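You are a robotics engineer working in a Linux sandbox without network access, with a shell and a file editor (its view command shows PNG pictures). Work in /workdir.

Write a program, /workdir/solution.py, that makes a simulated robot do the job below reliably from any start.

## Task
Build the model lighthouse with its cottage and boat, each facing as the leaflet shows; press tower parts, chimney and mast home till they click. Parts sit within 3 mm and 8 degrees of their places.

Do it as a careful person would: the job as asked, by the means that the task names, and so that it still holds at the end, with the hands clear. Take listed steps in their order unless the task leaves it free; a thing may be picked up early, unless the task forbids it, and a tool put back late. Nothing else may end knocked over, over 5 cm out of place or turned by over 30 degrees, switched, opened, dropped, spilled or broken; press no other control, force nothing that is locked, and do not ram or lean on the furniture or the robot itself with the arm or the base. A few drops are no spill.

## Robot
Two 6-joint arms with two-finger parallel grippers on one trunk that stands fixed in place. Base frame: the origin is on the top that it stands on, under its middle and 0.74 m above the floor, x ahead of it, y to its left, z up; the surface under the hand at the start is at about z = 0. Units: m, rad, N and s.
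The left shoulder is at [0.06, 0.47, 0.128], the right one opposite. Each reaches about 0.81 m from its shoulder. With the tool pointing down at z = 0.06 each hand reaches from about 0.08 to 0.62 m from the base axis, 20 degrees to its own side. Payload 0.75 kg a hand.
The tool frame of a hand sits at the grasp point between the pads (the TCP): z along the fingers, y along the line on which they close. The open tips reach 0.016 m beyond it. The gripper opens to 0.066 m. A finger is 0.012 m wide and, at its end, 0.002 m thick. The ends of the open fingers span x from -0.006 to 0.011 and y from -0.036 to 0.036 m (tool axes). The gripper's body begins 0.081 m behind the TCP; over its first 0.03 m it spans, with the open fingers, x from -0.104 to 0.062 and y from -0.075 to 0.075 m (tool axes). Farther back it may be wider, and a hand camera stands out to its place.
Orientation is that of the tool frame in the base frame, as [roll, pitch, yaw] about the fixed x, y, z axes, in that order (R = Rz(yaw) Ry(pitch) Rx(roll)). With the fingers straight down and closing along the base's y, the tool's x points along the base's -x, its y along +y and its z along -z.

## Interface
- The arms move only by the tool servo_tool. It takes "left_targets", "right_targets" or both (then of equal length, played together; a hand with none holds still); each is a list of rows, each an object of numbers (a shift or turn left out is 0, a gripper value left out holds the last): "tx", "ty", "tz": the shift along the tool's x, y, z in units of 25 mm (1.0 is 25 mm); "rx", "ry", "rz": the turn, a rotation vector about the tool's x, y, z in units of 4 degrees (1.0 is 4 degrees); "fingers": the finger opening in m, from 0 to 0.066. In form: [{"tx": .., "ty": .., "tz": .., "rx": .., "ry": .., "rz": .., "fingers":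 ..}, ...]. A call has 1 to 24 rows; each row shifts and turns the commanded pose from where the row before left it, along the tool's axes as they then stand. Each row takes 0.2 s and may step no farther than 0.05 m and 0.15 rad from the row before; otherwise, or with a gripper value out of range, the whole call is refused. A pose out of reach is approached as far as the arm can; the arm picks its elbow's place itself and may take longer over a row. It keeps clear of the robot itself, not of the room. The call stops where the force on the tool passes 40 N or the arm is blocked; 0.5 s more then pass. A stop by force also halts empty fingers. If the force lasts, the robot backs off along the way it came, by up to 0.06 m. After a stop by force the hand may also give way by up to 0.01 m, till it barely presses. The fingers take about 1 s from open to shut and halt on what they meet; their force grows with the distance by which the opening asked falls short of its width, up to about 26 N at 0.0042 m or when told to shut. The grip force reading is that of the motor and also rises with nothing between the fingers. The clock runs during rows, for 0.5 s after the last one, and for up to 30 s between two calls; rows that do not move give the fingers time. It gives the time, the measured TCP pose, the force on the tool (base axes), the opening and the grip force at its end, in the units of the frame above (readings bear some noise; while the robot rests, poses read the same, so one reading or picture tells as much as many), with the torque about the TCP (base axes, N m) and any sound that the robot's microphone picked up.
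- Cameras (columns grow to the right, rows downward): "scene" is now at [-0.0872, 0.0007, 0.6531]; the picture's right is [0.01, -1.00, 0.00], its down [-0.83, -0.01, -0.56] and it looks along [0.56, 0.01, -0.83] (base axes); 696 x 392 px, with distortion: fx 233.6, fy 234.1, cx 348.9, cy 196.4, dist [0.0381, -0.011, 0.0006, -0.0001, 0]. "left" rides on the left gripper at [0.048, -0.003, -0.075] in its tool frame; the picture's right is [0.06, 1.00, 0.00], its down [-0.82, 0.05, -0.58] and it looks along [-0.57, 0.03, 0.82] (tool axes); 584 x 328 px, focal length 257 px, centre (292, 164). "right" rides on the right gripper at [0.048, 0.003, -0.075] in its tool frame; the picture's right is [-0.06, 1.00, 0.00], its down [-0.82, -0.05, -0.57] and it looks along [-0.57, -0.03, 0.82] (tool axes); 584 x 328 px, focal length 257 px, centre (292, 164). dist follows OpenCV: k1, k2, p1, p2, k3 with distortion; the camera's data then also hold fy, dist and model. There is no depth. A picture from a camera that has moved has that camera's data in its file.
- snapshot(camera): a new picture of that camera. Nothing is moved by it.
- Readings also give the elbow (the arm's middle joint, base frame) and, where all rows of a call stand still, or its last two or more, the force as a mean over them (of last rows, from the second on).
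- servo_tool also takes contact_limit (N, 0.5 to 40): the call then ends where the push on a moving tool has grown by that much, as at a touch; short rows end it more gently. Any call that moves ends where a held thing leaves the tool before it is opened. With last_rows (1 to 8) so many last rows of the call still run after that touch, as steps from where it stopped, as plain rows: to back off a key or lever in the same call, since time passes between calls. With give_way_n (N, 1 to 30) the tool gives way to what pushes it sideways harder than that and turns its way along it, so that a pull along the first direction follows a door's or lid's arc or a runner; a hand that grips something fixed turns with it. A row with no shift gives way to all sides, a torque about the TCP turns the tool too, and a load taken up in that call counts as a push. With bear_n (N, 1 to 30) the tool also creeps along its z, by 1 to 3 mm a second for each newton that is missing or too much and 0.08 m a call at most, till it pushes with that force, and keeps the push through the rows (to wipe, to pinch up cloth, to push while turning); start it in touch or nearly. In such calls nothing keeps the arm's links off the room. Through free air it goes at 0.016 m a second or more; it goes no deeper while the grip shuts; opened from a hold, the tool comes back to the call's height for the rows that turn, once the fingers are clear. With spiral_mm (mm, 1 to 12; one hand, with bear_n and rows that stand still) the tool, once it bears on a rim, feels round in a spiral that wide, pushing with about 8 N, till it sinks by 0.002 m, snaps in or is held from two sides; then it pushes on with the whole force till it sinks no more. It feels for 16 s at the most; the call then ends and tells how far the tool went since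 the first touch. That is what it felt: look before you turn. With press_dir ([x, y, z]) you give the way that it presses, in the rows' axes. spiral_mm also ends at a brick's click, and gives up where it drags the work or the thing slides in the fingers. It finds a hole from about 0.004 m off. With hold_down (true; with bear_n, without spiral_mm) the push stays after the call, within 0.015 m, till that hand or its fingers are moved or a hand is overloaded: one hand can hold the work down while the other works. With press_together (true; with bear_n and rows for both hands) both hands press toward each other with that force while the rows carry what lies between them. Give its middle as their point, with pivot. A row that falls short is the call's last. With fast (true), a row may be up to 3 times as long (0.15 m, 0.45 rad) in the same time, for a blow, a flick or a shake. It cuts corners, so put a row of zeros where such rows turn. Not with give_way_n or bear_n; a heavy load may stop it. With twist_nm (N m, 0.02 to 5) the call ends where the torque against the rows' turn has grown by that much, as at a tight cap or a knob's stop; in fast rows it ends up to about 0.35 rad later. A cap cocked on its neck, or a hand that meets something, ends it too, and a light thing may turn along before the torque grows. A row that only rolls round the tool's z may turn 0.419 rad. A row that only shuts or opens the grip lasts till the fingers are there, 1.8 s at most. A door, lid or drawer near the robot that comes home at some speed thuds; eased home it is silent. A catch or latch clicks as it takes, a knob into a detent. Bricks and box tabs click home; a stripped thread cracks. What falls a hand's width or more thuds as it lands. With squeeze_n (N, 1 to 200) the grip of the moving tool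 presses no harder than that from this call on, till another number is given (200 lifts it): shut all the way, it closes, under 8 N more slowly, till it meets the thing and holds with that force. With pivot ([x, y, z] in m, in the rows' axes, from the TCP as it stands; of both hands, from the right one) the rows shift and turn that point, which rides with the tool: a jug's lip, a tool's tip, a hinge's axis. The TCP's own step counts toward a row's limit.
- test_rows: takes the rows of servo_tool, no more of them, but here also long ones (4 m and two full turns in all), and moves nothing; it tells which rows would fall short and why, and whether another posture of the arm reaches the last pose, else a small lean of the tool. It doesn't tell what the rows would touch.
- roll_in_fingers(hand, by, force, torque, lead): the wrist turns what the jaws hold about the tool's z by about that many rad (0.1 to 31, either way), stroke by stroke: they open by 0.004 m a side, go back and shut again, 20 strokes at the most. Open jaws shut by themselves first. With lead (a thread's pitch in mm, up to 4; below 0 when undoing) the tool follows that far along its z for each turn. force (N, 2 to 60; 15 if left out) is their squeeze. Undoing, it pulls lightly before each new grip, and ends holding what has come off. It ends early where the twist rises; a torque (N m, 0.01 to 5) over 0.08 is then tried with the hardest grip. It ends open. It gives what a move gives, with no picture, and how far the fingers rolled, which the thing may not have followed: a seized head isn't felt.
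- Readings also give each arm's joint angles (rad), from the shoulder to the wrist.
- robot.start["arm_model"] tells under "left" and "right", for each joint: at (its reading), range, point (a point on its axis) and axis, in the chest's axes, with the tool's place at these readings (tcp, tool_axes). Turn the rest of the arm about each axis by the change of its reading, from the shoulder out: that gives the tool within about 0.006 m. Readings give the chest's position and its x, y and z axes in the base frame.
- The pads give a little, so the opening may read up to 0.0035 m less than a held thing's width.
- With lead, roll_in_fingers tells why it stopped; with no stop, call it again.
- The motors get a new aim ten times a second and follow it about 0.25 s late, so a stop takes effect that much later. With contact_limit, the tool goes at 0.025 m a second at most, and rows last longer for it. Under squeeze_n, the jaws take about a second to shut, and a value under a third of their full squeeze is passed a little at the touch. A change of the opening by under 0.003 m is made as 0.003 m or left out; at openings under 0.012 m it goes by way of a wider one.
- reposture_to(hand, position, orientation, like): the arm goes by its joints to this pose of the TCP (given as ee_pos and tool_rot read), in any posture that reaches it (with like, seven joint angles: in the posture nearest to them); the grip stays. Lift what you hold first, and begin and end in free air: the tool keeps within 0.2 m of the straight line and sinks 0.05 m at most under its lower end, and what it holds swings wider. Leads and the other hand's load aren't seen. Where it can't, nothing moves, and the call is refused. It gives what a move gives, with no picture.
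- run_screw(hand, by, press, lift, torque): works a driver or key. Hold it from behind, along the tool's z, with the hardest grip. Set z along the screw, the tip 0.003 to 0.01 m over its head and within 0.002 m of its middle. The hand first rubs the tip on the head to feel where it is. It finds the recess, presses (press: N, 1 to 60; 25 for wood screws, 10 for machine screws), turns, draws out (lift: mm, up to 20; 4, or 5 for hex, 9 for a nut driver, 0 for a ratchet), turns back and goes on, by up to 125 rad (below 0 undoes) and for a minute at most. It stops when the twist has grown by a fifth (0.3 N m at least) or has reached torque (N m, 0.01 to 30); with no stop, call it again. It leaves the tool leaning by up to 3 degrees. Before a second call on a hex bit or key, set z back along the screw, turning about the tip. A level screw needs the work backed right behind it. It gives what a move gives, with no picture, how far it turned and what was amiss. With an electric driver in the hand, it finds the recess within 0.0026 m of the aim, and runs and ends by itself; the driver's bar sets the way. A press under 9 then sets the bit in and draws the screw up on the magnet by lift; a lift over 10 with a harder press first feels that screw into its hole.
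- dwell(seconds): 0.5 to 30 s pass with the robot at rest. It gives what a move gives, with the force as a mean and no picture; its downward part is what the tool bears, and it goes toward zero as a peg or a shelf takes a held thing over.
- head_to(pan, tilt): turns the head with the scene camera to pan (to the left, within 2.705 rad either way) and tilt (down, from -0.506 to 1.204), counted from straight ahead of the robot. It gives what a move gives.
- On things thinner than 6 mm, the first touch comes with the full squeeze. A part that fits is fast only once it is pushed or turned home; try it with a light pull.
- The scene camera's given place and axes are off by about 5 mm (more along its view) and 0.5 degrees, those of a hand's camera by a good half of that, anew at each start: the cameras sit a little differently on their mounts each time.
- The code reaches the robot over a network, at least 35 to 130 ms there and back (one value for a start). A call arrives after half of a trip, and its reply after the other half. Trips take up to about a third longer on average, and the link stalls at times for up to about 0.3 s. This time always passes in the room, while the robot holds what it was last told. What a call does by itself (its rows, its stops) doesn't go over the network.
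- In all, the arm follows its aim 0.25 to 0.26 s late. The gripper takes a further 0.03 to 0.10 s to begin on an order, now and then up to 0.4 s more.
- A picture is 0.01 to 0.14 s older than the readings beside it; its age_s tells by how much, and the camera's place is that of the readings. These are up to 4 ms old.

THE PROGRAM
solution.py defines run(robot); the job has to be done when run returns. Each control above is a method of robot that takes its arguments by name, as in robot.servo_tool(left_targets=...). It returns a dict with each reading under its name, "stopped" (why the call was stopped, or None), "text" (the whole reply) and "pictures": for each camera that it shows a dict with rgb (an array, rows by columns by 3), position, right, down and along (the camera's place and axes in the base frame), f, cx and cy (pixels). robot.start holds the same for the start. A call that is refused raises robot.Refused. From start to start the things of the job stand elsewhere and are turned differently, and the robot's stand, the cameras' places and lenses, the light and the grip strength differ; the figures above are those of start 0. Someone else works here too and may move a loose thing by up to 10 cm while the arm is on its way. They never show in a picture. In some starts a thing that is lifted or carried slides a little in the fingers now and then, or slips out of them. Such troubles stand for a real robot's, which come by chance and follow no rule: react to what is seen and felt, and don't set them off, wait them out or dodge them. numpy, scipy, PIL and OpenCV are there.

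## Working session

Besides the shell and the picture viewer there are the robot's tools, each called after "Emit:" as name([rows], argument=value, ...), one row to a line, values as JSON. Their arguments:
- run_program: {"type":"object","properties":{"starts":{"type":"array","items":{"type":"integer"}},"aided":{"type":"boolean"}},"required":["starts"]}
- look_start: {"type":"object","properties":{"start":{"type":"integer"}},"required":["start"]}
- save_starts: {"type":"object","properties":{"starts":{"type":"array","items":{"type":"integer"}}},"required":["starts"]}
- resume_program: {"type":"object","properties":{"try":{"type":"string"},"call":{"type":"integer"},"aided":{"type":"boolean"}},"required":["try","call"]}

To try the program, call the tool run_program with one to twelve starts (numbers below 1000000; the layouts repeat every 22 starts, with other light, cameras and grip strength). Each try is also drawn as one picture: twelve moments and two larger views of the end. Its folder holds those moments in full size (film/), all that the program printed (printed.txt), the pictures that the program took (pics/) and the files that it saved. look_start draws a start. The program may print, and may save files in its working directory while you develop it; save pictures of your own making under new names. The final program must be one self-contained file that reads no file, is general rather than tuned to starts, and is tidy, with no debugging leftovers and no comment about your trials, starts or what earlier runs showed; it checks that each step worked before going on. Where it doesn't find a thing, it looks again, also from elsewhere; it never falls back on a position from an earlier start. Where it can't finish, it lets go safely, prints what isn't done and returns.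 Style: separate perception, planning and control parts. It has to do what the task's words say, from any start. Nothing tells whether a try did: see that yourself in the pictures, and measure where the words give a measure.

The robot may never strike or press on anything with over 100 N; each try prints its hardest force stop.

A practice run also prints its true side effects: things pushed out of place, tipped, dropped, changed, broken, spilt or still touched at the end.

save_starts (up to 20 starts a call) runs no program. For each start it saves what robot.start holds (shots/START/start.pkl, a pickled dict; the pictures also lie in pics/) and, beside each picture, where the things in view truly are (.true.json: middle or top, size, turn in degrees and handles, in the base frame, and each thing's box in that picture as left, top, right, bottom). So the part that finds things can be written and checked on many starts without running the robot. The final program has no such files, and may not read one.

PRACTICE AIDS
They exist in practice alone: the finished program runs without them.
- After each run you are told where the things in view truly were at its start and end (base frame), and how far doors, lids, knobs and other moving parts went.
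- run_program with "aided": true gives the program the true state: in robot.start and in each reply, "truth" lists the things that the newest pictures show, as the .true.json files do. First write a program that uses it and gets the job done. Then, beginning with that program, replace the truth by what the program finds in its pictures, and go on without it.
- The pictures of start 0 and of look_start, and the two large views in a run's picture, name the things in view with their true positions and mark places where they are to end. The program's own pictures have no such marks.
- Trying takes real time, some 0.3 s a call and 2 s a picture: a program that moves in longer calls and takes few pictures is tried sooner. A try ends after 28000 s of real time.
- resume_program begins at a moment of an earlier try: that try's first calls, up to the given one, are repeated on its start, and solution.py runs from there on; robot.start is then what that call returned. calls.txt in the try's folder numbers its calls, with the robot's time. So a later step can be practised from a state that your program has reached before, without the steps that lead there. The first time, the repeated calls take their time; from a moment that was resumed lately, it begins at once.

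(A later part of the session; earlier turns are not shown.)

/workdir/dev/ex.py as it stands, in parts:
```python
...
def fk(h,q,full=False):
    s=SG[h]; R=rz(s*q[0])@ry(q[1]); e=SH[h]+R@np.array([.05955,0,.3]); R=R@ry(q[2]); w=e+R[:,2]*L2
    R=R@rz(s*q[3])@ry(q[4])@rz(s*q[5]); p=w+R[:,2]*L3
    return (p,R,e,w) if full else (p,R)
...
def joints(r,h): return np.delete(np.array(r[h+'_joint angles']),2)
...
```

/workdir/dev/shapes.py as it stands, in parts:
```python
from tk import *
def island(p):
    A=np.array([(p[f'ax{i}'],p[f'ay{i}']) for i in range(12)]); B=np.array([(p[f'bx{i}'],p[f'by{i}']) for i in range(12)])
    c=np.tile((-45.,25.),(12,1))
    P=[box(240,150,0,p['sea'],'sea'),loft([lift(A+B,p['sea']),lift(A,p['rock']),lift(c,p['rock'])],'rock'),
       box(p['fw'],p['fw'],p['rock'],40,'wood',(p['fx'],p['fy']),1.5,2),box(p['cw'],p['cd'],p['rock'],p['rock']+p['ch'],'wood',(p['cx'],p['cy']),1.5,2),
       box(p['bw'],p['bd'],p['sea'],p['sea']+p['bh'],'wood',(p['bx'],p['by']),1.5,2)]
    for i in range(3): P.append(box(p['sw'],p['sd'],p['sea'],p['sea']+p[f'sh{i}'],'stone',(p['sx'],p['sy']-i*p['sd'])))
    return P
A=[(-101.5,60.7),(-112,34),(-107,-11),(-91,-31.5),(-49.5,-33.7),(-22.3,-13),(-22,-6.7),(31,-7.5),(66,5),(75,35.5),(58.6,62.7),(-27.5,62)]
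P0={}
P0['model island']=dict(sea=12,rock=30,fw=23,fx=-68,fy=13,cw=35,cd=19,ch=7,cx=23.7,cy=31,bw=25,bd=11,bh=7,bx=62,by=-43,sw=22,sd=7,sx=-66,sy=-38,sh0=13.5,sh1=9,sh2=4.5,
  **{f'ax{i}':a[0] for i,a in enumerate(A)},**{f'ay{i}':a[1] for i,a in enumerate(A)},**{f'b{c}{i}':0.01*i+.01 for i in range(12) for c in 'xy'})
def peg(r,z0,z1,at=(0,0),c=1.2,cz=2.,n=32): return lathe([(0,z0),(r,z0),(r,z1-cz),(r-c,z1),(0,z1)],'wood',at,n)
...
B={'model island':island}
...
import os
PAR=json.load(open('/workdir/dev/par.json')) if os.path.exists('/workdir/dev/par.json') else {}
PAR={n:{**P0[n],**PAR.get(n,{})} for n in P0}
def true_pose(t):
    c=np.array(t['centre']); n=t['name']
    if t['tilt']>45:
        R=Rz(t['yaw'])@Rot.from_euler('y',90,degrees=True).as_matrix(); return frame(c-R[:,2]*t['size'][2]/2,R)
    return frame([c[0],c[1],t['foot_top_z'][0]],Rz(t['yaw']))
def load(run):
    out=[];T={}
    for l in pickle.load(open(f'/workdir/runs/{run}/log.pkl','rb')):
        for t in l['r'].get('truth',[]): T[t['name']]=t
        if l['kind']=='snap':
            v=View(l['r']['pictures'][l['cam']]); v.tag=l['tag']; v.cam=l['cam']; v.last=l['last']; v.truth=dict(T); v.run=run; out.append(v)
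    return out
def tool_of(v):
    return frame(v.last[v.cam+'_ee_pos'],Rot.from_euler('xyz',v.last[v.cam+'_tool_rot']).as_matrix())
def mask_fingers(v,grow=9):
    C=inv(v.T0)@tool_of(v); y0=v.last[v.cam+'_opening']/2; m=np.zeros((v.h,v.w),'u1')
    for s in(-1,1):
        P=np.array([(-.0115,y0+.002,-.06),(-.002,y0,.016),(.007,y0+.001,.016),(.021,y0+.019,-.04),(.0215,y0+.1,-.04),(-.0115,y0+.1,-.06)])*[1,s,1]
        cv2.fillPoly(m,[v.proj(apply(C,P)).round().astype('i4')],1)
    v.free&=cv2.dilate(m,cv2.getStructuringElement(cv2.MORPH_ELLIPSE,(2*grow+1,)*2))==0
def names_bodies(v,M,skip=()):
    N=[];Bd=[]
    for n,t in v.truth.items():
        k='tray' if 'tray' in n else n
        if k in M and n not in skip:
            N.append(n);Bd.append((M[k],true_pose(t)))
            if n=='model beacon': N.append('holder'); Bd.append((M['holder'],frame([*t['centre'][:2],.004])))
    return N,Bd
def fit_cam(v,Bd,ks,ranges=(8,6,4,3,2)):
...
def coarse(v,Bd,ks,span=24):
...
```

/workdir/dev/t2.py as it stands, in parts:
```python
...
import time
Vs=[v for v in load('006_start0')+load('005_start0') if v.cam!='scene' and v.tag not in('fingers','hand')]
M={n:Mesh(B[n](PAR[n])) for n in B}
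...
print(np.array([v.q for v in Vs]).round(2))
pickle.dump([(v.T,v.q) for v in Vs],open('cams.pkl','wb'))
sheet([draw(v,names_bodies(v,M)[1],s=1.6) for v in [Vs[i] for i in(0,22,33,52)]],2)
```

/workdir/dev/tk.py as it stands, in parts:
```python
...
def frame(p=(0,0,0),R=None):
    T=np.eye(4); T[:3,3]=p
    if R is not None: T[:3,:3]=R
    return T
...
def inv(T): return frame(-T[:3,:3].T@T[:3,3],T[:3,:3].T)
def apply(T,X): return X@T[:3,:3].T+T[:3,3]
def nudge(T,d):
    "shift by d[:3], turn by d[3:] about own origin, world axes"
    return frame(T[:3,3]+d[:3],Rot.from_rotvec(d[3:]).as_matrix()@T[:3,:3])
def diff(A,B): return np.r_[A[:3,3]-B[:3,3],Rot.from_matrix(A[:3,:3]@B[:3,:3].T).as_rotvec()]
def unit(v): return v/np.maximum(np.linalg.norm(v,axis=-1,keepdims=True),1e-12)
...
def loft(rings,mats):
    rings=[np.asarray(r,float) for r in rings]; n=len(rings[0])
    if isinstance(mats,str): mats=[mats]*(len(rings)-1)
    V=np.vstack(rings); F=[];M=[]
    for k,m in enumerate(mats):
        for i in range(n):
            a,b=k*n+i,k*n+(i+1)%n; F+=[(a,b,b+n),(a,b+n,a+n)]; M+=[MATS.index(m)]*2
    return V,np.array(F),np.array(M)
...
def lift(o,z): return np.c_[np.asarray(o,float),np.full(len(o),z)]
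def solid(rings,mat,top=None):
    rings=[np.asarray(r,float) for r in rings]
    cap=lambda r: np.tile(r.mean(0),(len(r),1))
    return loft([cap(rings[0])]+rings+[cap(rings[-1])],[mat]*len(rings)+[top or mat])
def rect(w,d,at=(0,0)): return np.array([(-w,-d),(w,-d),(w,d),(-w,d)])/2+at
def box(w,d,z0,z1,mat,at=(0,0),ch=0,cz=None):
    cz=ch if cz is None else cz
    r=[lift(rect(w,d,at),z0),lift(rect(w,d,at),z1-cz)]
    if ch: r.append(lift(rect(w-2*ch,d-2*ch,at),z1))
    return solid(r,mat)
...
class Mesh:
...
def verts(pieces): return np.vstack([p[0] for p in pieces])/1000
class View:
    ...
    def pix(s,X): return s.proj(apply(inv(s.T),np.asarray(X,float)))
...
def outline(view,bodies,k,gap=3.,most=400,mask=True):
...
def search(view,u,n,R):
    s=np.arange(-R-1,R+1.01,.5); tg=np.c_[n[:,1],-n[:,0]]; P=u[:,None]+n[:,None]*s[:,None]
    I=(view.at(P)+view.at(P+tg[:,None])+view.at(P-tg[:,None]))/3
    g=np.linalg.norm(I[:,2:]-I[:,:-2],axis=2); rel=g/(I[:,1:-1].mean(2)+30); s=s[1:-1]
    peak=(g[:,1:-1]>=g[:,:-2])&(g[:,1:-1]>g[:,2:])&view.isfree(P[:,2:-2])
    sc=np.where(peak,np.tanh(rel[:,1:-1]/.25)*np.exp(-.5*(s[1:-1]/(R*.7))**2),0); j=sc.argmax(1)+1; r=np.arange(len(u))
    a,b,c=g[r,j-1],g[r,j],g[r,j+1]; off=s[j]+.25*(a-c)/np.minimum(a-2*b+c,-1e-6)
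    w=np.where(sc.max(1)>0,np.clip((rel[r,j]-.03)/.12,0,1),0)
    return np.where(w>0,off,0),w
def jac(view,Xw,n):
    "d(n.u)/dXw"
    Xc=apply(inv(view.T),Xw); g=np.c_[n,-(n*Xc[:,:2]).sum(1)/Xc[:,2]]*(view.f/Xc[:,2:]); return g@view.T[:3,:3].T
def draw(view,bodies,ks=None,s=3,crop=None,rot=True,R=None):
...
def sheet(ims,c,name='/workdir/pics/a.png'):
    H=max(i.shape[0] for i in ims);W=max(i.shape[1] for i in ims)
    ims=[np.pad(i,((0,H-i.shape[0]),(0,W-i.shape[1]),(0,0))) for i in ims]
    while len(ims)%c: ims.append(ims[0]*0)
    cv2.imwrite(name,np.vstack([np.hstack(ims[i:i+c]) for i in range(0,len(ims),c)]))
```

View /workdir/pics/a.png

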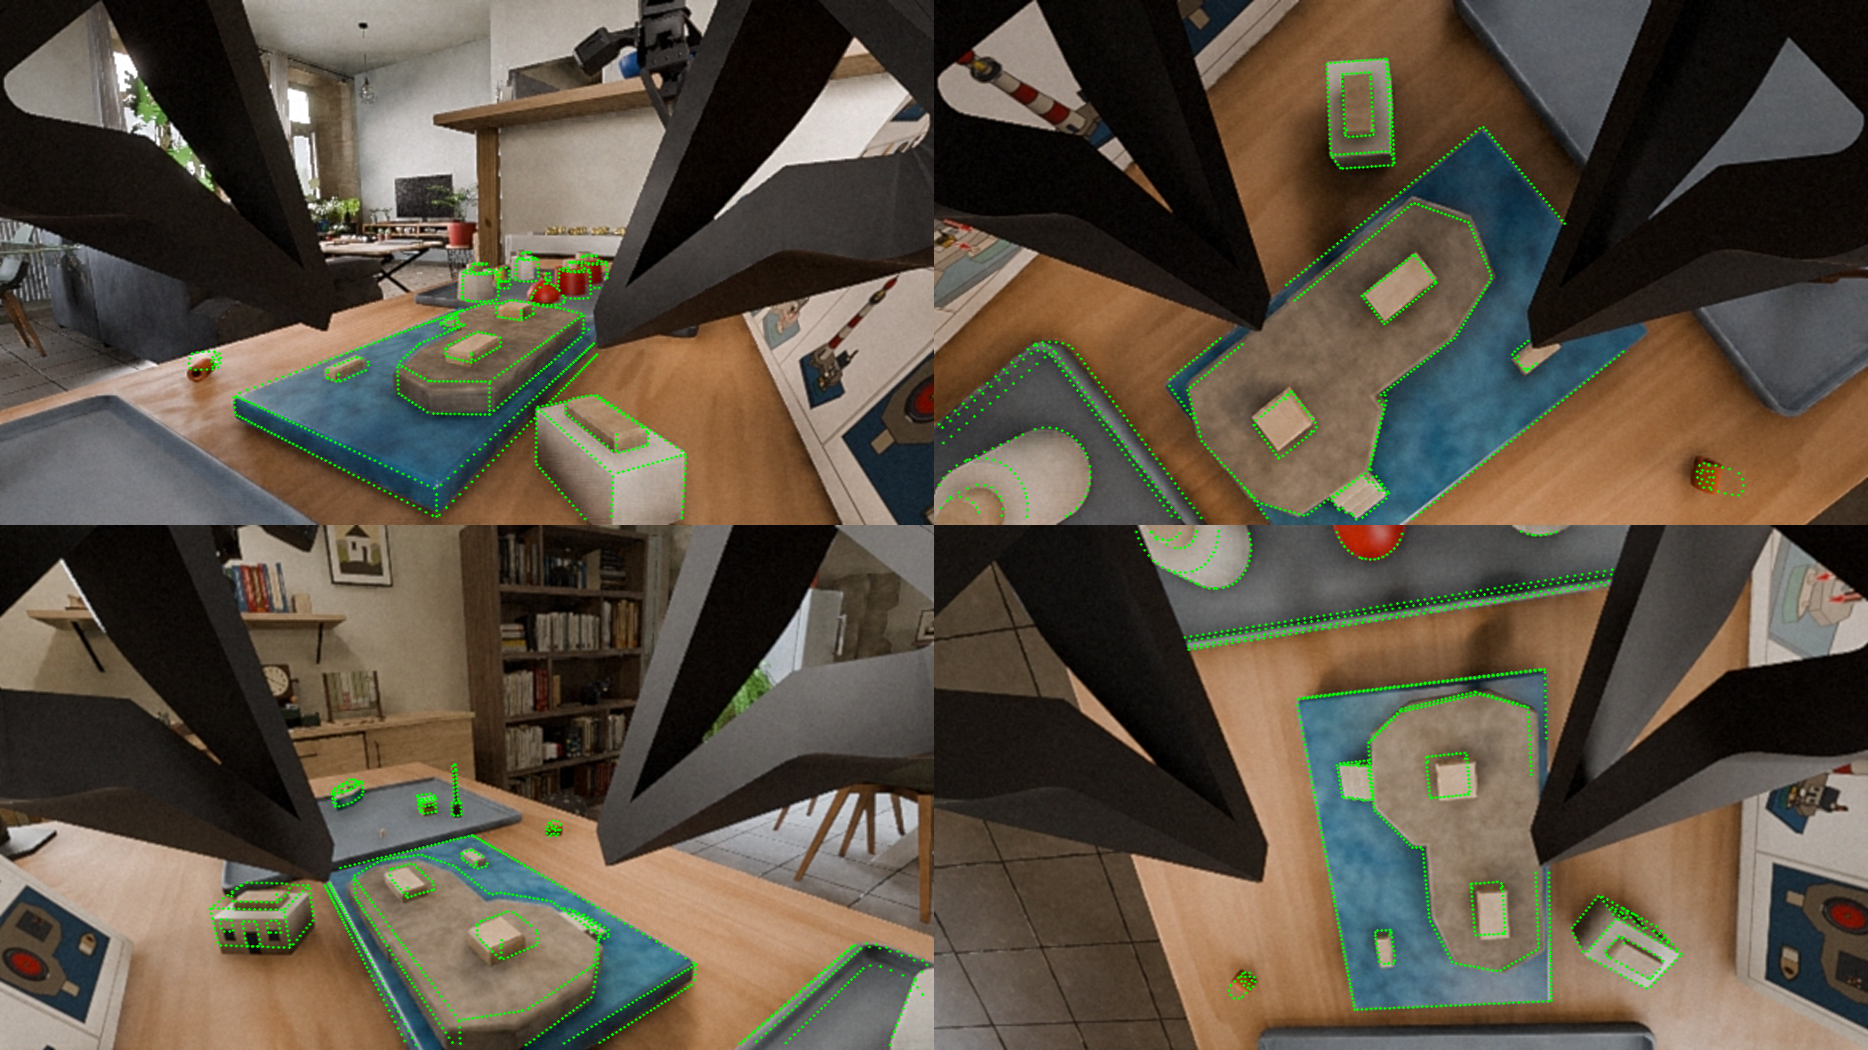

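```bash
cd /workdir/dev; sed -i "s/R=Rz(t\['yaw'\])@Rot.from_euler('y',90,degrees=True)/R=Rz(t['yaw'])@Rot.from_euler('x',90,degrees=True)/" shapes.py
cat > ba.py <<'E'
from shapes import *
import sys
def bundle(Vs,ranges,free=None,sig=1.5,near=.42):
    free=list(B) if free is None else free
    keys=[(n,k) for n in free for k in PAR[n]]; objs={}
    for v in Vs:
        N,Bd=names_bodies(v,{n:n for n in B}); v.N=N; v.kind=[b[0] for b in Bd]; v.oid=[]
        for n,b in zip(N,Bd):
            key=(n,tuple(b[1][:3,3].round(4))); objs.setdefault(key,[len(objs),b[1].copy(),b[1].copy()]); v.oid.append(key)
    nc=6*len(Vs); no=6*len(objs); n_all=nc+no+len(keys)
    for R in ranges:
        M={n:Mesh(B[n](PAR[n])) for n in B}; dV={}
        for n in free:
            dV[n]=np.stack([(verts(B[n]({**PAR[n],k:PAR[n][k]+.01}))-M[n].V)/.01 for k in PAR[n]],-1)
        H=np.zeros((n_all,n_all)); g=np.zeros(n_all); Q=[]
        for i,v in enumerate(Vs):
            Bd=[(M[k],objs[o][1]) for k,o in zip(v.kind,v.oid)]; v.Bd=Bd; q=[]
            for k in range(len(Bd)):
                T=Bd[k][1]; dist=np.linalg.norm(T[:3,3]-v.T[:3,3])
                if dist>near+.15*(v.kind[k]=='tray'): continue
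                o=outline(v,Bd,k,most=400 if 'island' in v.kind[k] else 150,gap=2.)
                if o is None: continue
                X=apply(T,o['X']); r,w=search(v,o['u'],o['n'],R); W=w/(1+(r/(R*.25))**2)*(.3 if v.kind[k]=='tray' else 1); q.append((w*(np.abs(r)<1)))
                G=jac(v,X,o['n']); J=[-G,-np.cross(X-v.T[:3,3],G),G,np.cross(X-T[:3,3],G)]; j=objs[v.oid[k]][0]
                idx=list(range(6*i,6*i+6))+list(range(nc+6*j,nc+6*j+6)); n=v.kind[k]
                if n in free:
                    d=dV[n][o['e'][:,0]]*(1-o['t'])[:,None,None]+dV[n][o['e'][:,1]]*o['t'][:,None,None]
                    J.append(np.einsum('ni,nik->nk',G@T[:3,:3],d)); idx+=[nc+no+keys.index((n,a)) for a in PAR[n]]
                J=np.hstack(J); H[np.ix_(idx,idx)]+=J.T@(J*W[:,None]); g[idx]+=J.T@(W*r)
            v.q=np.concatenate(q).mean(); P=np.array([1/.01**2]*3+[1/.05**2]*3); s=slice(6*i,6*i+6); H[s,s]+=np.diag(P); g[s]+=P*diff(v.T0,v.T)
        for key,(j,T,T0) in objs.items():
            P=1/np.array([.00008,.00008,.00003,1e-4,1e-4,.002 if 'chimney' not in key[0] else .02])**2; s=slice(nc+6*j,nc+6*j+6); H[s,s]+=np.diag(P); g[s]+=P*diff(T0,T)
        for j,(n,k) in enumerate(keys):
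            H[nc+no+j,nc+no+j]+=1/(sig*(.02 if k in('kx','ky','dx','dy') else 1))**2
        d=np.linalg.solve(H,g)
        for i,v in enumerate(Vs): v.T=nudge(v.T,d[6*i:6*i+6])
        for o in objs.values(): o[1]=nudge(o[1],d[nc+6*o[0]:nc+6*o[0]+6])
        for j,(n,k) in enumerate(keys): PAR[n][k]+=d[nc+no+j]
        print(R,round(np.mean([v.q for v in Vs]),3),end='; ',flush=True)
    print(); return objs
def show(ns=None):
    for n in ns or PAR: print(n,{k:round(float(x),2 if abs(x)<1.2 else 1) for k,x in PAR[n].items()})
if __name__=='__main__':
    Vs=[v for v in load('006_start0')+load('005_start0') if v.cam!='scene' and v.tag not in('fingers','hand')]
    for v,(T,q) in zip(Vs,pickle.load(open('cams.pkl','rb'))): mask_fingers(v); v.T=T; v.q=q
    good=[v for v in Vs if v.q>.45]
    bundle(good,[6,6,6,5,5,4,4,4,3,3,3,3],sig=.7)
    M={n:Mesh(B[n](PAR[n])) for n in B}
    for v in Vs:
        N,Bd=names_bodies(v,M); ks=[k for k,n in enumerate(N) if np.linalg.norm(Bd[k][1][:3,3]-v.T[:3,3])<.4]
        q=fit_cam(v,Bd,ks,(4,3,2)); T=v.T
        if q<.7:
            v.T=v.T0.copy(); q2=coarse(v,Bd,ks,36)
            if q2<q: v.T=T
            q=max(q,q2)
        v.q=q
    objs=bundle([v for v in Vs if v.q>.5],[4,4,3,3,3,2,2,2,2],sig=.7)
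    print(np.array([v.q for v in Vs]).round(2)); show()
    json.dump(PAR,open('par.json','w')); pickle.dump([(v.T,v.q) for v in Vs],open('cams.pkl','wb')); pickle.dump(objs,open('objs.pkl','wb'))
    sheet([draw(v,v.Bd,s=1.6) for v in [Vs[i] for i in(0,22,33,52)]],2)
E
time python3 ba.py
```

```text
6 0.515; 6 0.608; 6 0.676; 5 0.728; 5 0.745; 4 0.764; 4 0.769; 4 0.771; 3 0.782; 3 0.783; 3 0.784; 3 0.784; 
4 0.748; 4 0.766; 3 0.782; 3 0.781; 3 0.781; 2 0.789; 2 0.788; 2 0.786; 2 0.786; 
[0.64 0.85 0.91 0.79 0.73 0.7  0.81 0.78 0.81 0.6  0.76 0.83 0.82 0.76 0.82 0.79 0.84 0.8  0.81 0.76 0.81 0.78 0.87 0.89 0.86 0.86 0.82 0.84 0.84 0.85 0.73 0.77 0.84
 0.79 0.91 0.24 0.88 0.82 0.87 0.8  0.82 0.72 0.82 0.88 0.75 0.81 0.82 0.77 0.48 0.76 0.83 0.8  0.8  0.8  0.85 0.7  0.77 0.74 0.78 0.86 0.81 0.82 0.86 0.71 0.63 0.71
 0.8  0.64 0.73 0.79 0.79 0.79 0.75 0.77 0.78 0.7  0.3  0.72 0.5  0.72 0.78 0.78 0.75 0.76 0.69 0.71 0.78 0.83 0.79 0.75 0.84 0.76 0.74 0.75 0.79 0.78 0.48]
model island {'sea': 13.6, 'rock': 28.3, 'fw': 21.8, 'fx': -66.4, 'fy': 18.0, 'cw': 35.7, 'cd': 17.9, 'ch': 9.5, 'cx': 25.9, 'cy': 34.0, 'bw': 25.7, 'bd': 9.2, 'bh': 9.3, 'bx': 62.0, 'by': -43.8, 'sw': 22.3, 'sd': 7.2, 'sx': -66.5, 'sy': -36.5, 'sh0': 11.8, 'sh1': 7.8, 'sh2': 3.5, 'ax0': -98.7, 'ax1': -113.0, 'ax2': -111.8, 'ax3': -96.5, 'ax4': -49.3, 'ax5': -22.6, 'ax6': -22.4, 'ax7': 29.9, 'ax8': 69.3, 'ax9': 78.6, 'ax10': 62.2, 'ax11': -29.1, 'ay0': 66.0, 'ay1': 41.2, 'ay2': -4.3, 'ay3': -29.9, 'ay4': -33.2, 'ay5': -11.9, 'ay6': -3.9, 'ay7': -5.6, 'ay8': 6.3, 'ay9': 36.5, 'ay10': 68.8, 'ay11': 67.1, 'bx0': -0.91, 'by0': -1.3, 'bx1': 0.98, 'by1': -0.57, 'bx2': 1.5, 'by2': 0.18, 'bx3': 2.2, 'by3': -0.42, 'bx4': -1.17, 'by4': -0.6, 'bx5': 0.41, 'by5': 0.45, 'bx6': -3.9, 'by6': 1.8, 'bx7': -0.49, 'by7': 1.7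, 'bx8': -0.58, 'by8': -1.14, 'bx9': -0.52, 'by9': 3.3, 'bx10': -1.0, 'by10': -2.0, 'bx11': -3.2, 'by11': -2.3}
tower foot {'r0': 29.1, 'r1': 26.6, 'h': 38.0, 'rp': 13.5, 'c': 1.15, 'dw': 6.4, 'd0': 2.1, 'd1': 24.6, 'd2': 25.7}
wide red tower ring {'r0': 26.3, 'r1': 24.0, 'h': 33.9, 'rp': 12.1, 'c': 1.1}
wide white tower ring {'r0': 24.1, 'r1': 21.8, 'h': 34.0, 'rp': 10.3, 'c': 0.85}
narrow red tower ring {'r0': 21.1, 'r1': 18.9, 'h': 33.9, 'rp': 9.1, 'c': 1.2}
narrow white tower ring {'r0': 19.2, 'r1': 17.2, 'h': 34.0, 'rp': 7.4, 'c': 0.84}
tower gallery {'r0': 16.8, 'r1': 17.1, 'h0': 9.0, 'h1': 9.0, 'h2': 20.8, 'ri': 23.8, 'deck': 14.5, 'rp': 12.0, 'top': 22.9, 'rh': 4.0}
lantern glass {'r': 15.6, 'ri': 11.9}
lantern dome {'rp': 10.5, 'h0': 6.5, 'r0': 18.6, 'h1': 13.3, 'r2': 18.3, 'r3': 15.1, 'r4': 10.5, 'rn': 0.76, 'h5': 31.9, 'h6': 34.7, 'rb': 3.6, 'h7': 35.5, 'rt': 1.6}
model beacon {'h0': 7.2, 'r1': 7.9, 'h1': 18.6, 'r2': 5.7, 'r3': 2.1}
holder {'r': 9.8, 'h': 9.9}
model cottage {'w': 52.1, 'd': 34.1, 'h': 27.2, 'pw': 31.7, 'pd': 15.8, 'dw': 4.4, 'dh': 17.7, 'w0': 12.1, 'w1': 20.0, 'z0': 10.3, 'z1': 19.2}
cottage roof {'w': 55.7, 'd': 39.9, 'e': 8.5, 'r': 22.8, 's': 14.1, 'x': 17.0, 'h': 28.6, 'rp': 3.0}
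model fishing boat {'y0': 11.1, 'x1': -22.1, 'x2': 9.7, 'y2': 14.1, 'x3': 26.1, 'y3': 7.9, 'kx': 0.99, 'ky': 1.0, 'h': 17.7, 'dx': 0.91, 'dy': 0.85, 'ox': -0.3, 'pw': 10.0, 'pd': 9.7, 'ph': 7.2, 'px': -19.1, 'rp': 2.6, 'mx': 12.9}
wheelhouse {'w': 17.7, 'h': 19.1, 'r': 20.5, 'ww': 5.4, 'z0': 10.1, 'z1': 15.2}
model chimney {'ri': 2.1, 'r0': 5.0, 'r1': 2.7, 'rj': 2.8}
model mast {'r1': 6.1, 'h': 16.1, 'r2': 2.5, 'r3': 1.9, 'h2': 58.4, 'r4': 3.4, 'h3': 61.1, 'r5': 1.9}
tray {'w': 271.1, 'd': 321.1, 'k': 4.7, 'r': 14.5, 'h0': 7.8}
real	1m7.445s
user	1m43.397s
sys	0m1.767s
```

View /workdir/pics/a.png

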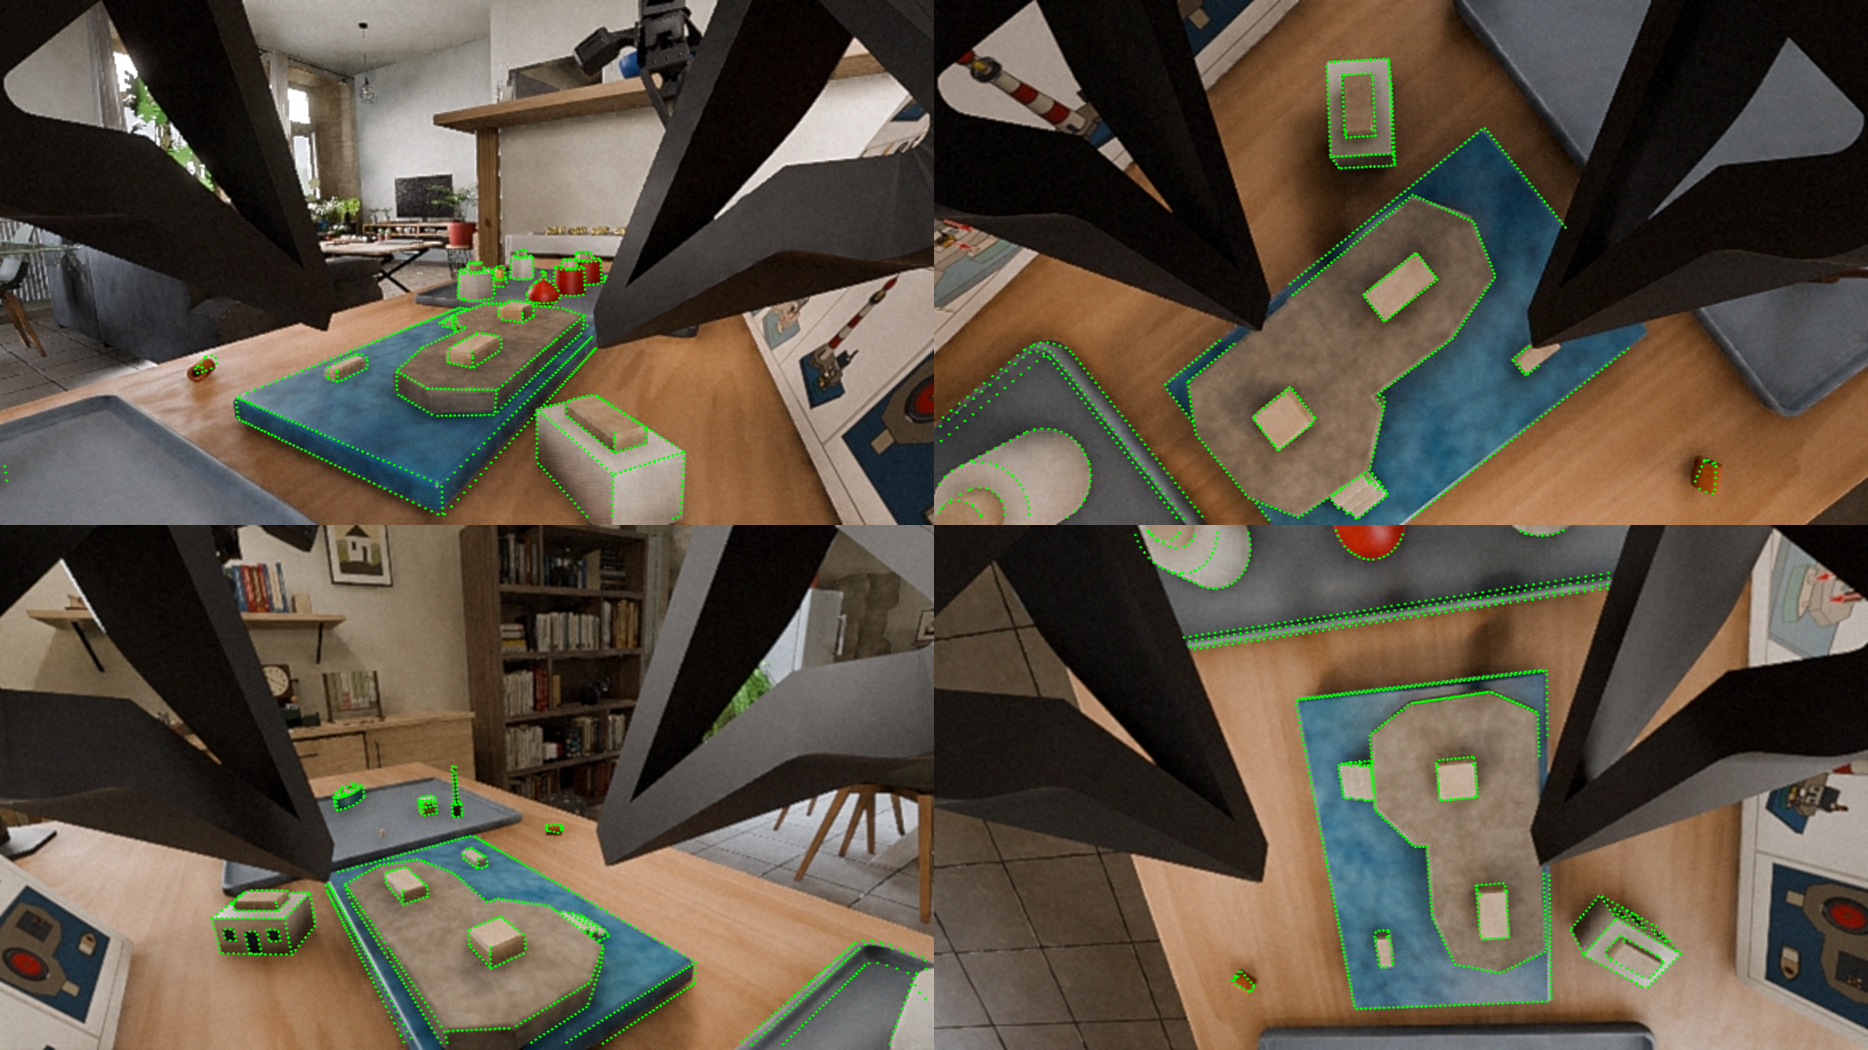

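```bash
cd /workdir/dev; cat > t3.py <<'E'
from shapes import *
import ex
from scipy.optimize import least_squares
Vs=[v for v in load('006_start0')+load('005_start0') if v.cam!='scene' and v.tag not in('fingers','hand')]
for v,(T,q) in zip(Vs,pickle.load(open('cams.pkl','rb'))): v.T=T; v.q=q
for h in('left','right'):
    S=[v for v in Vs if v.cam==h and v.q>.7 and 'island' in v.tag]
    for v in S[::2]:
        W=tool_of(v); Wt=v.T@inv(v.T0)@W; d=diff(Wt,W); print(ex.joints(v.last,h).round(2),'world',(d[:3]*1e3).round(1),np.degrees(d[3:]).round(1),'tool',(W[:3,:3].T@d[:3]*1e3).round(1),np.degrees(W[:3,:3].T@d[3:]).round(1))
    def res(x):
        out=[]
        for v in S:
            q=ex.joints(v.last,h); W=tool_of(v); C=inv(W)@v.T0; W0=frame(*ex.fk(h,q))
            Wt=frame(*ex.fk(h,q+x[:6]))@inv(W0)@W; d=diff(v.T,Wt@nudge(C,x[6:12])); out.append(np.r_[d[:3]*1e3,np.degrees(d[3:])*4])
        return np.r_[np.ravel(out),x[6:9]/.003,x[9:12]/.005]
    r=least_squares(res,np.zeros(12)); print(h,np.degrees(r.x[:6]),r.x[6:9]*1e3,np.degrees(r.x[9:]),'rms',r.fun[:-6].reshape(-1,6).std(0)/[1,1,1,4,4,4])
E
python3 t3.py
```

```text
[ 0.62  0.32  1.43  0.33  1.01 -0.69] world [-7.3 -2.5  2.1] [ 1.4 -4.2 -2.2] tool [-0.6 -7.7 -1.8] [-2.9 -0.2  4. ]
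[ 0.79  0.52  1.18 -0.03  1.02  0.17] world [-9.6 -8.5  4.2] [ 0.2 -4.3 -3. ] tool [  0.9 -12.7  -4.5] [-1.2 -3.2  3.9]
[ 0.61  0.57  1.18  0.37  1.08 -0.86] world [-6.6 -1.9  0.3] [ 1.3 -4.1 -2.2] tool [-0.4 -6.9  0.1] [-2.9  0.4  3.9]
[ 0.71  0.42  1.39  0.15  0.83 -0.28] world [-9.4 -6.   3.2] [ 0.8 -4.3 -2.8] tool [ -0.7 -11.2  -3.1] [-2.  -2.   4.4]
[ 0.56  0.41  1.29  0.34  1.14 -0.93] world [-5.9 -1.5 -0.3] [ 1.4 -4.1 -1.9] tool [-0.3 -6.   0.3] [-3.   0.6  3.6]
[ 0.44  0.31  1.71  0.91  0.82 -1.4 ] world [-8.9  0.6 -5.4] [ 2.8 -3.9 -1.9] tool [ 6.1 -8.1  2.2] [-1.8  1.9  4.4]
[ 0.44  0.95  0.53  0.72  1.39 -2.7 ] world [ 0.7  0.4 -5.7] [ 2.2 -4.1  0. ] tool [ 1.2 -4.2  3.8] [2.1 3.1 2.7]
[ 0.83  0.58  1.11 -0.14  1.04 -1.16] world [-6.1 -6.8  6. ] [ 0.6 -3.8 -3. ] tool [-9.   0.2 -6.2] [-3.   0.8  3.8]
[ 1.08  0.41  1.3  -0.56  1.19 -0.4 ] world [-10.6 -10.5   7.9] [-0.1 -3.4 -3.8] tool [-10.6  -3.7 -12.6] [-3.5 -2.   3.1]
[ 1.04  0.46  1.6  -1.26  0.65 -1.23] world [-17.9 -17.3   8. ] [ 1.1 -2.2 -4.9] tool [ -5.4  21.  -14.6] [-3.5  0.9  4. ]
[0.71 0.6  1.13 0.31 0.81 2.76] world [-4.9 -8.5  6.5] [ 1.1 -5.  -1.7] tool [ 6.8  9.3 -1.9] [2.6 1.8 4.4]
[ 1.07  0.73  0.88 -0.51  1.1   2.56] world [-11.9 -16.6  12.2] [-0.3 -4.1 -3.5] tool [ 19.3  -0.8 -13.9] [4.  1.7 3.3]
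[0.42 0.49 1.42 0.93 1.09 0.11] world [-10.5  -2.9  -4.4] [ 2.2 -4.2 -1.2] tool [10.   2.6  5.5] [-2.2 -2.1  3.9]
[0.79 0.36 1.45 0.18 0.77 1.31] world [ -9.5 -10.9   6.2] [ 0.2 -4.9 -2.6] tool [14.2 -6.1 -2.9] [ 2.6 -2.   4.5]
[ 0.67  0.68  1.16  0.01  0.78 -0.  ] world [-10.5  -9.5   3.9] [ 1.  -4.5 -3.2] tool [  0.1 -14.   -4.5] [-1.5 -2.9  4.5]
left [ 1.9193 -0.859   1.5409 -3.4115 -3.244  -0.4299] [ 3.8491 -1.7076 -3.433 ] [0.3853 0.0057 0.0171] rms [0.9665 1.9249 1.0443 0.1622 0.2941 0.375 ]
[ 0.98  0.35  1.45 -0.36  0.94  0.75] world [-1.4 -9.3 -1.9] [ 2.6  4.8 -1.6] tool [ 5.1 -8.  -0.7] [-2.9  3.4  3.5]
[ 0.39  0.39  1.56  0.82  0.89 -1.46] world [ 8.5 -7.9 15.3] [ 5.3  1.3 -1.6] tool [ -5.8 -10.3 -15.1] [-0.4 -4.9  2.9]
[ 0.66  0.46  1.26  0.22  1.05 -0.67] world [-0.9 -5.4  8.7] [ 4.4  3.5 -0.7] tool [  1.4  -1.3 -10.1] [-3.9 -3.   2.7]
[ 0.92  0.47  1.04 -0.15  1.39  0.44] world [-4.5 -5.8  1.5] [3.5 4.8 0.4] tool [ 6.1 -3.1 -3.3] [-5.3  2.6  1. ]
[ 0.6   0.22  1.83  0.58  0.55 -0.96] world [ 5.8 -7.7  9.6] [ 4.3  2.6 -2.4] tool [ -2.3  -8.9 -10.1] [-1.7 -2.7  4.6]
[ 0.31  0.71  1.1   0.83  1.32 -1.68] world [ 8.2 -7.7 18.2] [ 6.1  1.1 -0.8] tool [ -6.8  -6.5 -19.2] [ 0.7 -6.2  0.5]
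[ 0.59  0.42  1.5   0.5   0.79 -0.76] world [ 4.3 -6.3 11. ] [ 4.5  2.7 -1.7] tool [ -3.5  -5.7 -11.6] [-2.9 -3.   3.7]
[ 0.94  0.4   1.2  -0.18  1.07  1.95] world [-1.5 -8.6  1.3] [ 3.   4.3 -0.3] tool [-6.2 -4.8 -4.1] [1.8 4.2 2.6]
[0.26 1.   0.56 0.95 1.7  0.07] world [  3.8 -12.1  19.6] [6.6 0.  0.1] tool [  2.7   8.3 -21.6] [-6.2 -0.5 -2.2]
[ 0.98  0.4   1.39 -0.51  0.86 -2.44] world [  1.6 -14.6  -3.9] [ 2.5  4.7 -2. ] tool [-7.4 13.2  1. ] [ 2.4 -3.2  4. ]
[0.47 0.46 1.35 0.83 0.93 1.65] world [ 8.8 -9.4 15.7] [ 5.3  1.5 -1.1] tool [  4.3  11.5 -16.2] [-0.2  5.   2.5]
[0.71 0.47 1.26 0.24 0.9  2.66] world [ 3.1 -7.6  7.4] [ 4.   3.5 -0.8] tool [-0.8  6.4 -9. ] [3.8 2.  3.3]
[ 0.63  0.45  1.35  0.24  0.84 -2.02] world [ 2.9 -6.7  6.6] [ 4.1  3.5 -0.9] tool [ 6.2 -0.1 -7.7] [ 1.4 -3.9  3.5]
[ 1.12  0.54  1.01 -0.58  1.46 -0.37] world [ -5.3 -10.3  -7.1] [ 1.9  6.  -0.7] tool [9.9 8.2 4.2] [-6.2 -1.2  0.9]
right [-2.3794 -0.4314  0.1912  6.3523  1.0679 -2.4795] [ 0.6149  0.3051 -1.6139] [-0.2391 -0.1228 -0.0003] rms [1.3371 1.4171 1.1337 0.4357 0.2523 0.1966]
```

```bash
cd /workdir/dev; cat > t4.py <<'E'
from shapes import *
Vs=[v for v in load('006_start0')+load('005_start0') if v.cam!='scene' and v.tag not in('fingers','hand')]
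for v,(T,q) in zip(Vs,pickle.load(open('cams.pkl','rb'))): v.T=T; v.q=q; mask_fingers(v)
M={n:Mesh(B[n](PAR[n])) for n in B}
ims=[]
for i,pt in [(0,(.47,.09,.02)),(33,(.50,-.09,.02)),(79,(.52,.06,.02)),(16,(.56,-.07,.02)),(96,(.52,-.07,.02)),(30,(.47,-.03,.02))]:
    v=Vs[i]; c=v.pix(pt); N,Bd=names_bodies(v,M)
    ims.append(draw(v,Bd,s=4,crop=(c[0]-78,c[1]-55,156,110)))
sheet(ims,3)
E
python3 t4.py
```

```text
(no output)
```

View /workdir/pics/a.png

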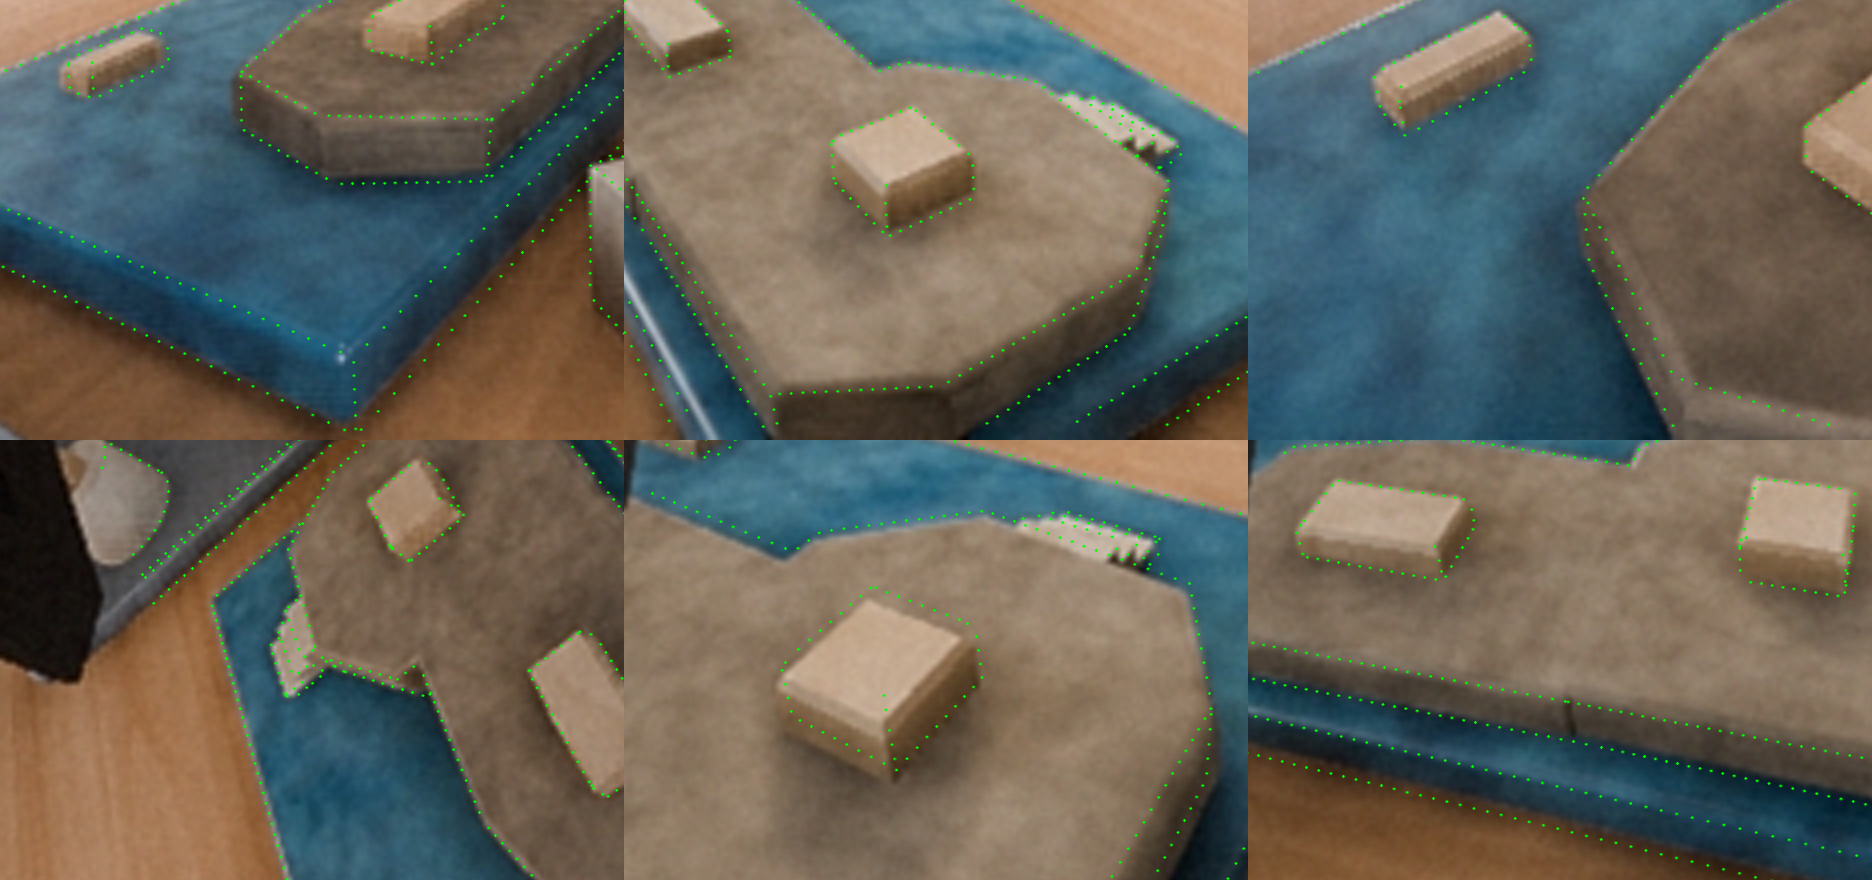

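```bash
cd /workdir/dev; python3 - <<'E'
import re,json
s=open('shapes.py').read()
a=s.index('def island(p):'); b=s.index('A=[(-101.5')
s=s[:a]+'''def inset(o,d):
    e=unit(np.roll(o,-1,0)-o); n=np.c_[-e[:,1],e[:,0]]; m=n+np.roll(n,1,0); return o+d*m/(m*n).sum(1,keepdims=True)
def island(p):
    A=np.array([(p[f'ax{i}'],p[f'ay{i}']) for i in range(12)])
    c=np.tile((-45.,25.),(12,1)); o=rect(240,150); e=p['round']
    P=[solid([lift(inset(o,e),0),lift(o,e),lift(o,p['sea']-e),lift(inset(o,e),p['sea'])],'sea'),loft([lift(A,p['sea']),lift(A,p['rock']-p['rcz']),lift(inset(A,p['rc']),p['rock']),lift(c,p['rock'])],'rock'),
       box(p['fw'],p['fw'],p['rock'],40,'wood',(p['fx'],p['fy']),p['pc'],p['pcz']),box(p['cw'],p['cd'],p['rock'],p['rock']+p['ch'],'wood',(p['cx'],p['cy']),p['pc'],p['pcz']),
       box(p['bw'],p['bd'],p['sea'],p['sea']+p['bh'],'wood',(p['bx'],p['by']),p['pc'],p['pcz'])]
    for i in range(3): P.append(box(p['sw'],p['sd'],p['sea'],p['sea']+p[f'sh{i}'],'stone',(p['sx'],p['sy']-i*p['sd'])))
    return P
'''+s[b:]
s=s.replace(",**{f'b{c}{i}':0.01*i+.01 for i in range(12) for c in 'xy'})",",round=1.2,rc=2,rcz=2,pc=1.2,pcz=1.5)")
s=s.replace("PAR={n:{**P0[n],**PAR.get(n,{})} for n in P0}","PAR={n:{k:PAR.get(n,{}).get(k,x) for k,x in P0[n].items()} for n in P0}")
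open('shapes.py','w').write(s)
P=json.load(open('par.json')); del P['model chimney']; P['model island'].update(sea=14,rock=30,ch=8,bh=8); json.dump(P,open('par.json','w'))
s=open('tk.py').read()
s=s.replace("g=np.linalg.norm(I[:,2:]-I[:,:-2],axis=2); rel","D=I[:,2:]-I[:,:-2]; m=unit(I[:,1:-1]+12); l=(D*m).sum(2); g=np.sqrt(.5*l*l+4*np.maximum((D*D).sum(2)-l*l,0)); rel")
open('tk.py','w').write(s)
E
sed -i 's/if q<.7:/if q<.78:/' ba.py; time python3 ba.py | cut -c1-900; cat > t5.py <<'E'
from shapes import *
Vs=[v for v in load('006_start0')+load('005_start0') if v.cam!='scene' and v.tag not in('fingers','hand')]
for v,(T,q) in zip(Vs,pickle.load(open('cams.pkl','rb'))): v.T=T; v.q=q; mask_fingers(v)
M={n:Mesh(B[n](PAR[n])) for n in B}; objs=pickle.load(open('objs.pkl','rb'))
ims=[]
for i,n in [(65,'model cottage'),(69,'cottage roof'),(72,'model fishing boat'),(76,'wheelhouse'),(77,'model mast'),(78,'model chimney'),(84,'tower foot'),(87,'tower gallery'),(89,'lantern glass'),(92,'lantern dome'),(94,'model beacon'),(95,'narrow white tower ring')]:
    v=Vs[i]; c=v.pix(v.truth[n]['centre']); N,Bd=names_bodies(v,M); Bd=[(b[0],objs.get((n_,tuple(b[1][:3,3].round(4))),[0,b[1]])[1]) for n_,b in zip(N,Bd)]
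    ims.append(draw(v,Bd,s=3.5,crop=(c[0]-66,c[1]-55,132,110)))
sheet(ims,4)
E
python3 t5.py
```

```text
6 0.704; 6 0.797; 6 0.804; 5 0.816; 5 0.82; 4 0.83; 4 0.831; 4 0.831; 3 0.838; 3 0.838; 3 0.838; 3 0.838; 
4 0.822; 4 0.832; 3 0.84; 3 0.84; 3 0.84; 2 0.844; 2 0.843; 2 0.842; 2 0.842; 
[0.86 0.93 0.94 0.91 0.82 0.86 0.89 0.89 0.89 0.86 0.88 0.86 0.88 0.86 0.91 0.87 0.87 0.86 0.82 0.84 0.85 0.84 0.86 0.9  0.9  0.92 0.87 0.9  0.9  0.89 0.87 0.87 0.89
 0.87 0.92 0.26 0.92 0.88 0.92 0.9  0.91 0.85 0.89 0.9  0.86 0.85 0.89 0.89 0.8  0.82 0.87 0.82 0.84 0.87 0.88 0.85 0.88 0.81 0.87 0.89 0.86 0.83 0.87 0.82 0.83 0.86
 0.92 0.58 0.69 0.77 0.75 0.79 0.79 0.79 0.73 0.73 0.29 0.72 0.82 0.85 0.78 0.83 0.8  0.81 0.69 0.73 0.78 0.82 0.78 0.75 0.84 0.82 0.84 0.73 0.75 0.78 0.81]
model island {'sea': 17.0, 'rock': 29.4, 'fw': 21.9, 'fx': -66.2, 'fy': 18.0, 'cw': 36.0, 'cd': 18.1, 'ch': 8.5, 'cx': 25.8, 'cy': 34.1, 'bw': 26.7, 'bd': 11.2, 'bh': 6.2, 'bx': 62.0, 'by': -42.5, 'sw': 23.0, 'sd': 7.3, 'sx': -66.0, 'sy': -36.3, 'sh0': 8.9, 'sh1': 5.1, 'sh2': 0.46, 'ax0': -99.8, 'ax1': -113.7, 'ax2': -111.8, 'ax3': -95.8, 'ax4': -49.1, 'ax5': -22.2, 'ax6': -21.3, 'ax7': 29.7, 'ax8': 69.6, 'ax9': 79.6, 'ax10': 61.6, 'ax11': -33.9, 'ay0': 65.6, 'ay1': 39.9, 'ay2': -5.2, 'ay3': -30.2, 'ay4': -33.4, 'ay5': -12.2, 'ay6': -4.3, 'ay7': -5.9, 'ay8': 6.1, 'ay9': 40.1, 'ay10': 68.2, 'ay11': 66.5, 'round': 4.0, 'rc': 1.3, 'rcz': 1.8, 'pc': 1.3, 'pcz': 1.9}
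tower foot {'r0': 29.1, 'r1': 26.7, 'h': 38.0, 'rp': 13.4, 'c': 1.07, 'dw': 6.2, 'd0': 2.3, 'd1': 25.1, 'd2': 25.4}
wide red tower ring {'r0': 26.2, 'r1': 24.0, 'h': 33.8, 'rp': 12.2, 'c': 1.11}
wide white tower ring {'r0': 24.1, 'r1': 21.8, 'h': 34.0, 'rp': 10.3, 'c': 0.74}
narrow red tower ring {'r0': 21.0, 'r1': 18.9, 'h': 33.8, 'rp': 9.3, 'c': 1.3}
narrow white tower ring {'r0': 19.1, 'r1': 17.2, 'h': 34.1, 'rp': 7.4, 'c': 0.78}
tower gallery {'r0': 15.2, 'r1': 17.1, 'h0': 9.0, 'h1': 8.9, 'h2': 20.7, 'ri': 23.8, 'deck': 14.4, 'rp': 12.0, 'top': 22.9, 'rh': 4.0}
lantern glass {'r': 15.6, 'ri': 11.9}
lantern dome {'rp': 10.0, 'h0': 6.4, 'r0': 18.5, 'h1': 14.1, 'r2': 18.1, 'r3': 15.1, 'r4': 10.6, 'rn': 2.4, 'h5': 29.6, 'h6': 35.1, 'rb': 3.8, 'h7': 35.5, 'rt': 1.8}
model beacon {'h0': 7.5, 'r1': 7.6, 'h1': 18.9, 'r2': 5.7, 'r3': 2.4}
holder {'r': 9.6, 'h': 12.0}
model cottage {'w': 52.0, 'd': 34.1, 'h': 27.3, 'pw': 31.6, 'pd': 15.8, 'dw': 4.4, 'dh': 17.7, 'w0': 12.1, 'w1': 19.9, 'z0': 10.4, 'z1': 19.3}
cottage roof {'w': 55.8, 'd': 40.0, 'e': 8.5, 'r': 22.7, 's': 14.2, 'x': 17.0, 'h': 28.6, 'rp': 3.0}
model fishing boat {'y0': 11.0, 'x1': -22.3, 'x2': 9.8, 'y2': 14.1, 'x3': 26.1, 'y3': 8.0, 'kx': 0.99, 'ky': 0.99, 'h': 17.5, 'dx': 0.92, 'dy': 0.86, 'ox': -0.28, 'pw': 10.1, 'pd': 9.7, 'ph': 7.3, 'px': -19.0, 'rp': 2.6, 'mx': 13.2}
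wheelhouse {'w': 17.7, 'h': 18.8, 'r': 20.5, 'ww': 5.3, 'z0': 10.2, 'z1': 14.8}
model chimney {'ri': 4.8, 'r0': 5.9, 'r1': 6.3, 'rj': 2.9}
model mast {'r1': 6.0, 'h': 16.0, 'r2': 2.5, 'r3': 1.8, 'h2': 58.4, 'r4': 3.2, 'h3': 60.9, 'r5': 1.9}
tray {'w': 272.0, 'd': 321.1, 'k': 8.6, 'r': 14.0, 'h0': 6.0}
real	1m13.599s
user	1m54.497s
sys	0m1.341s
```

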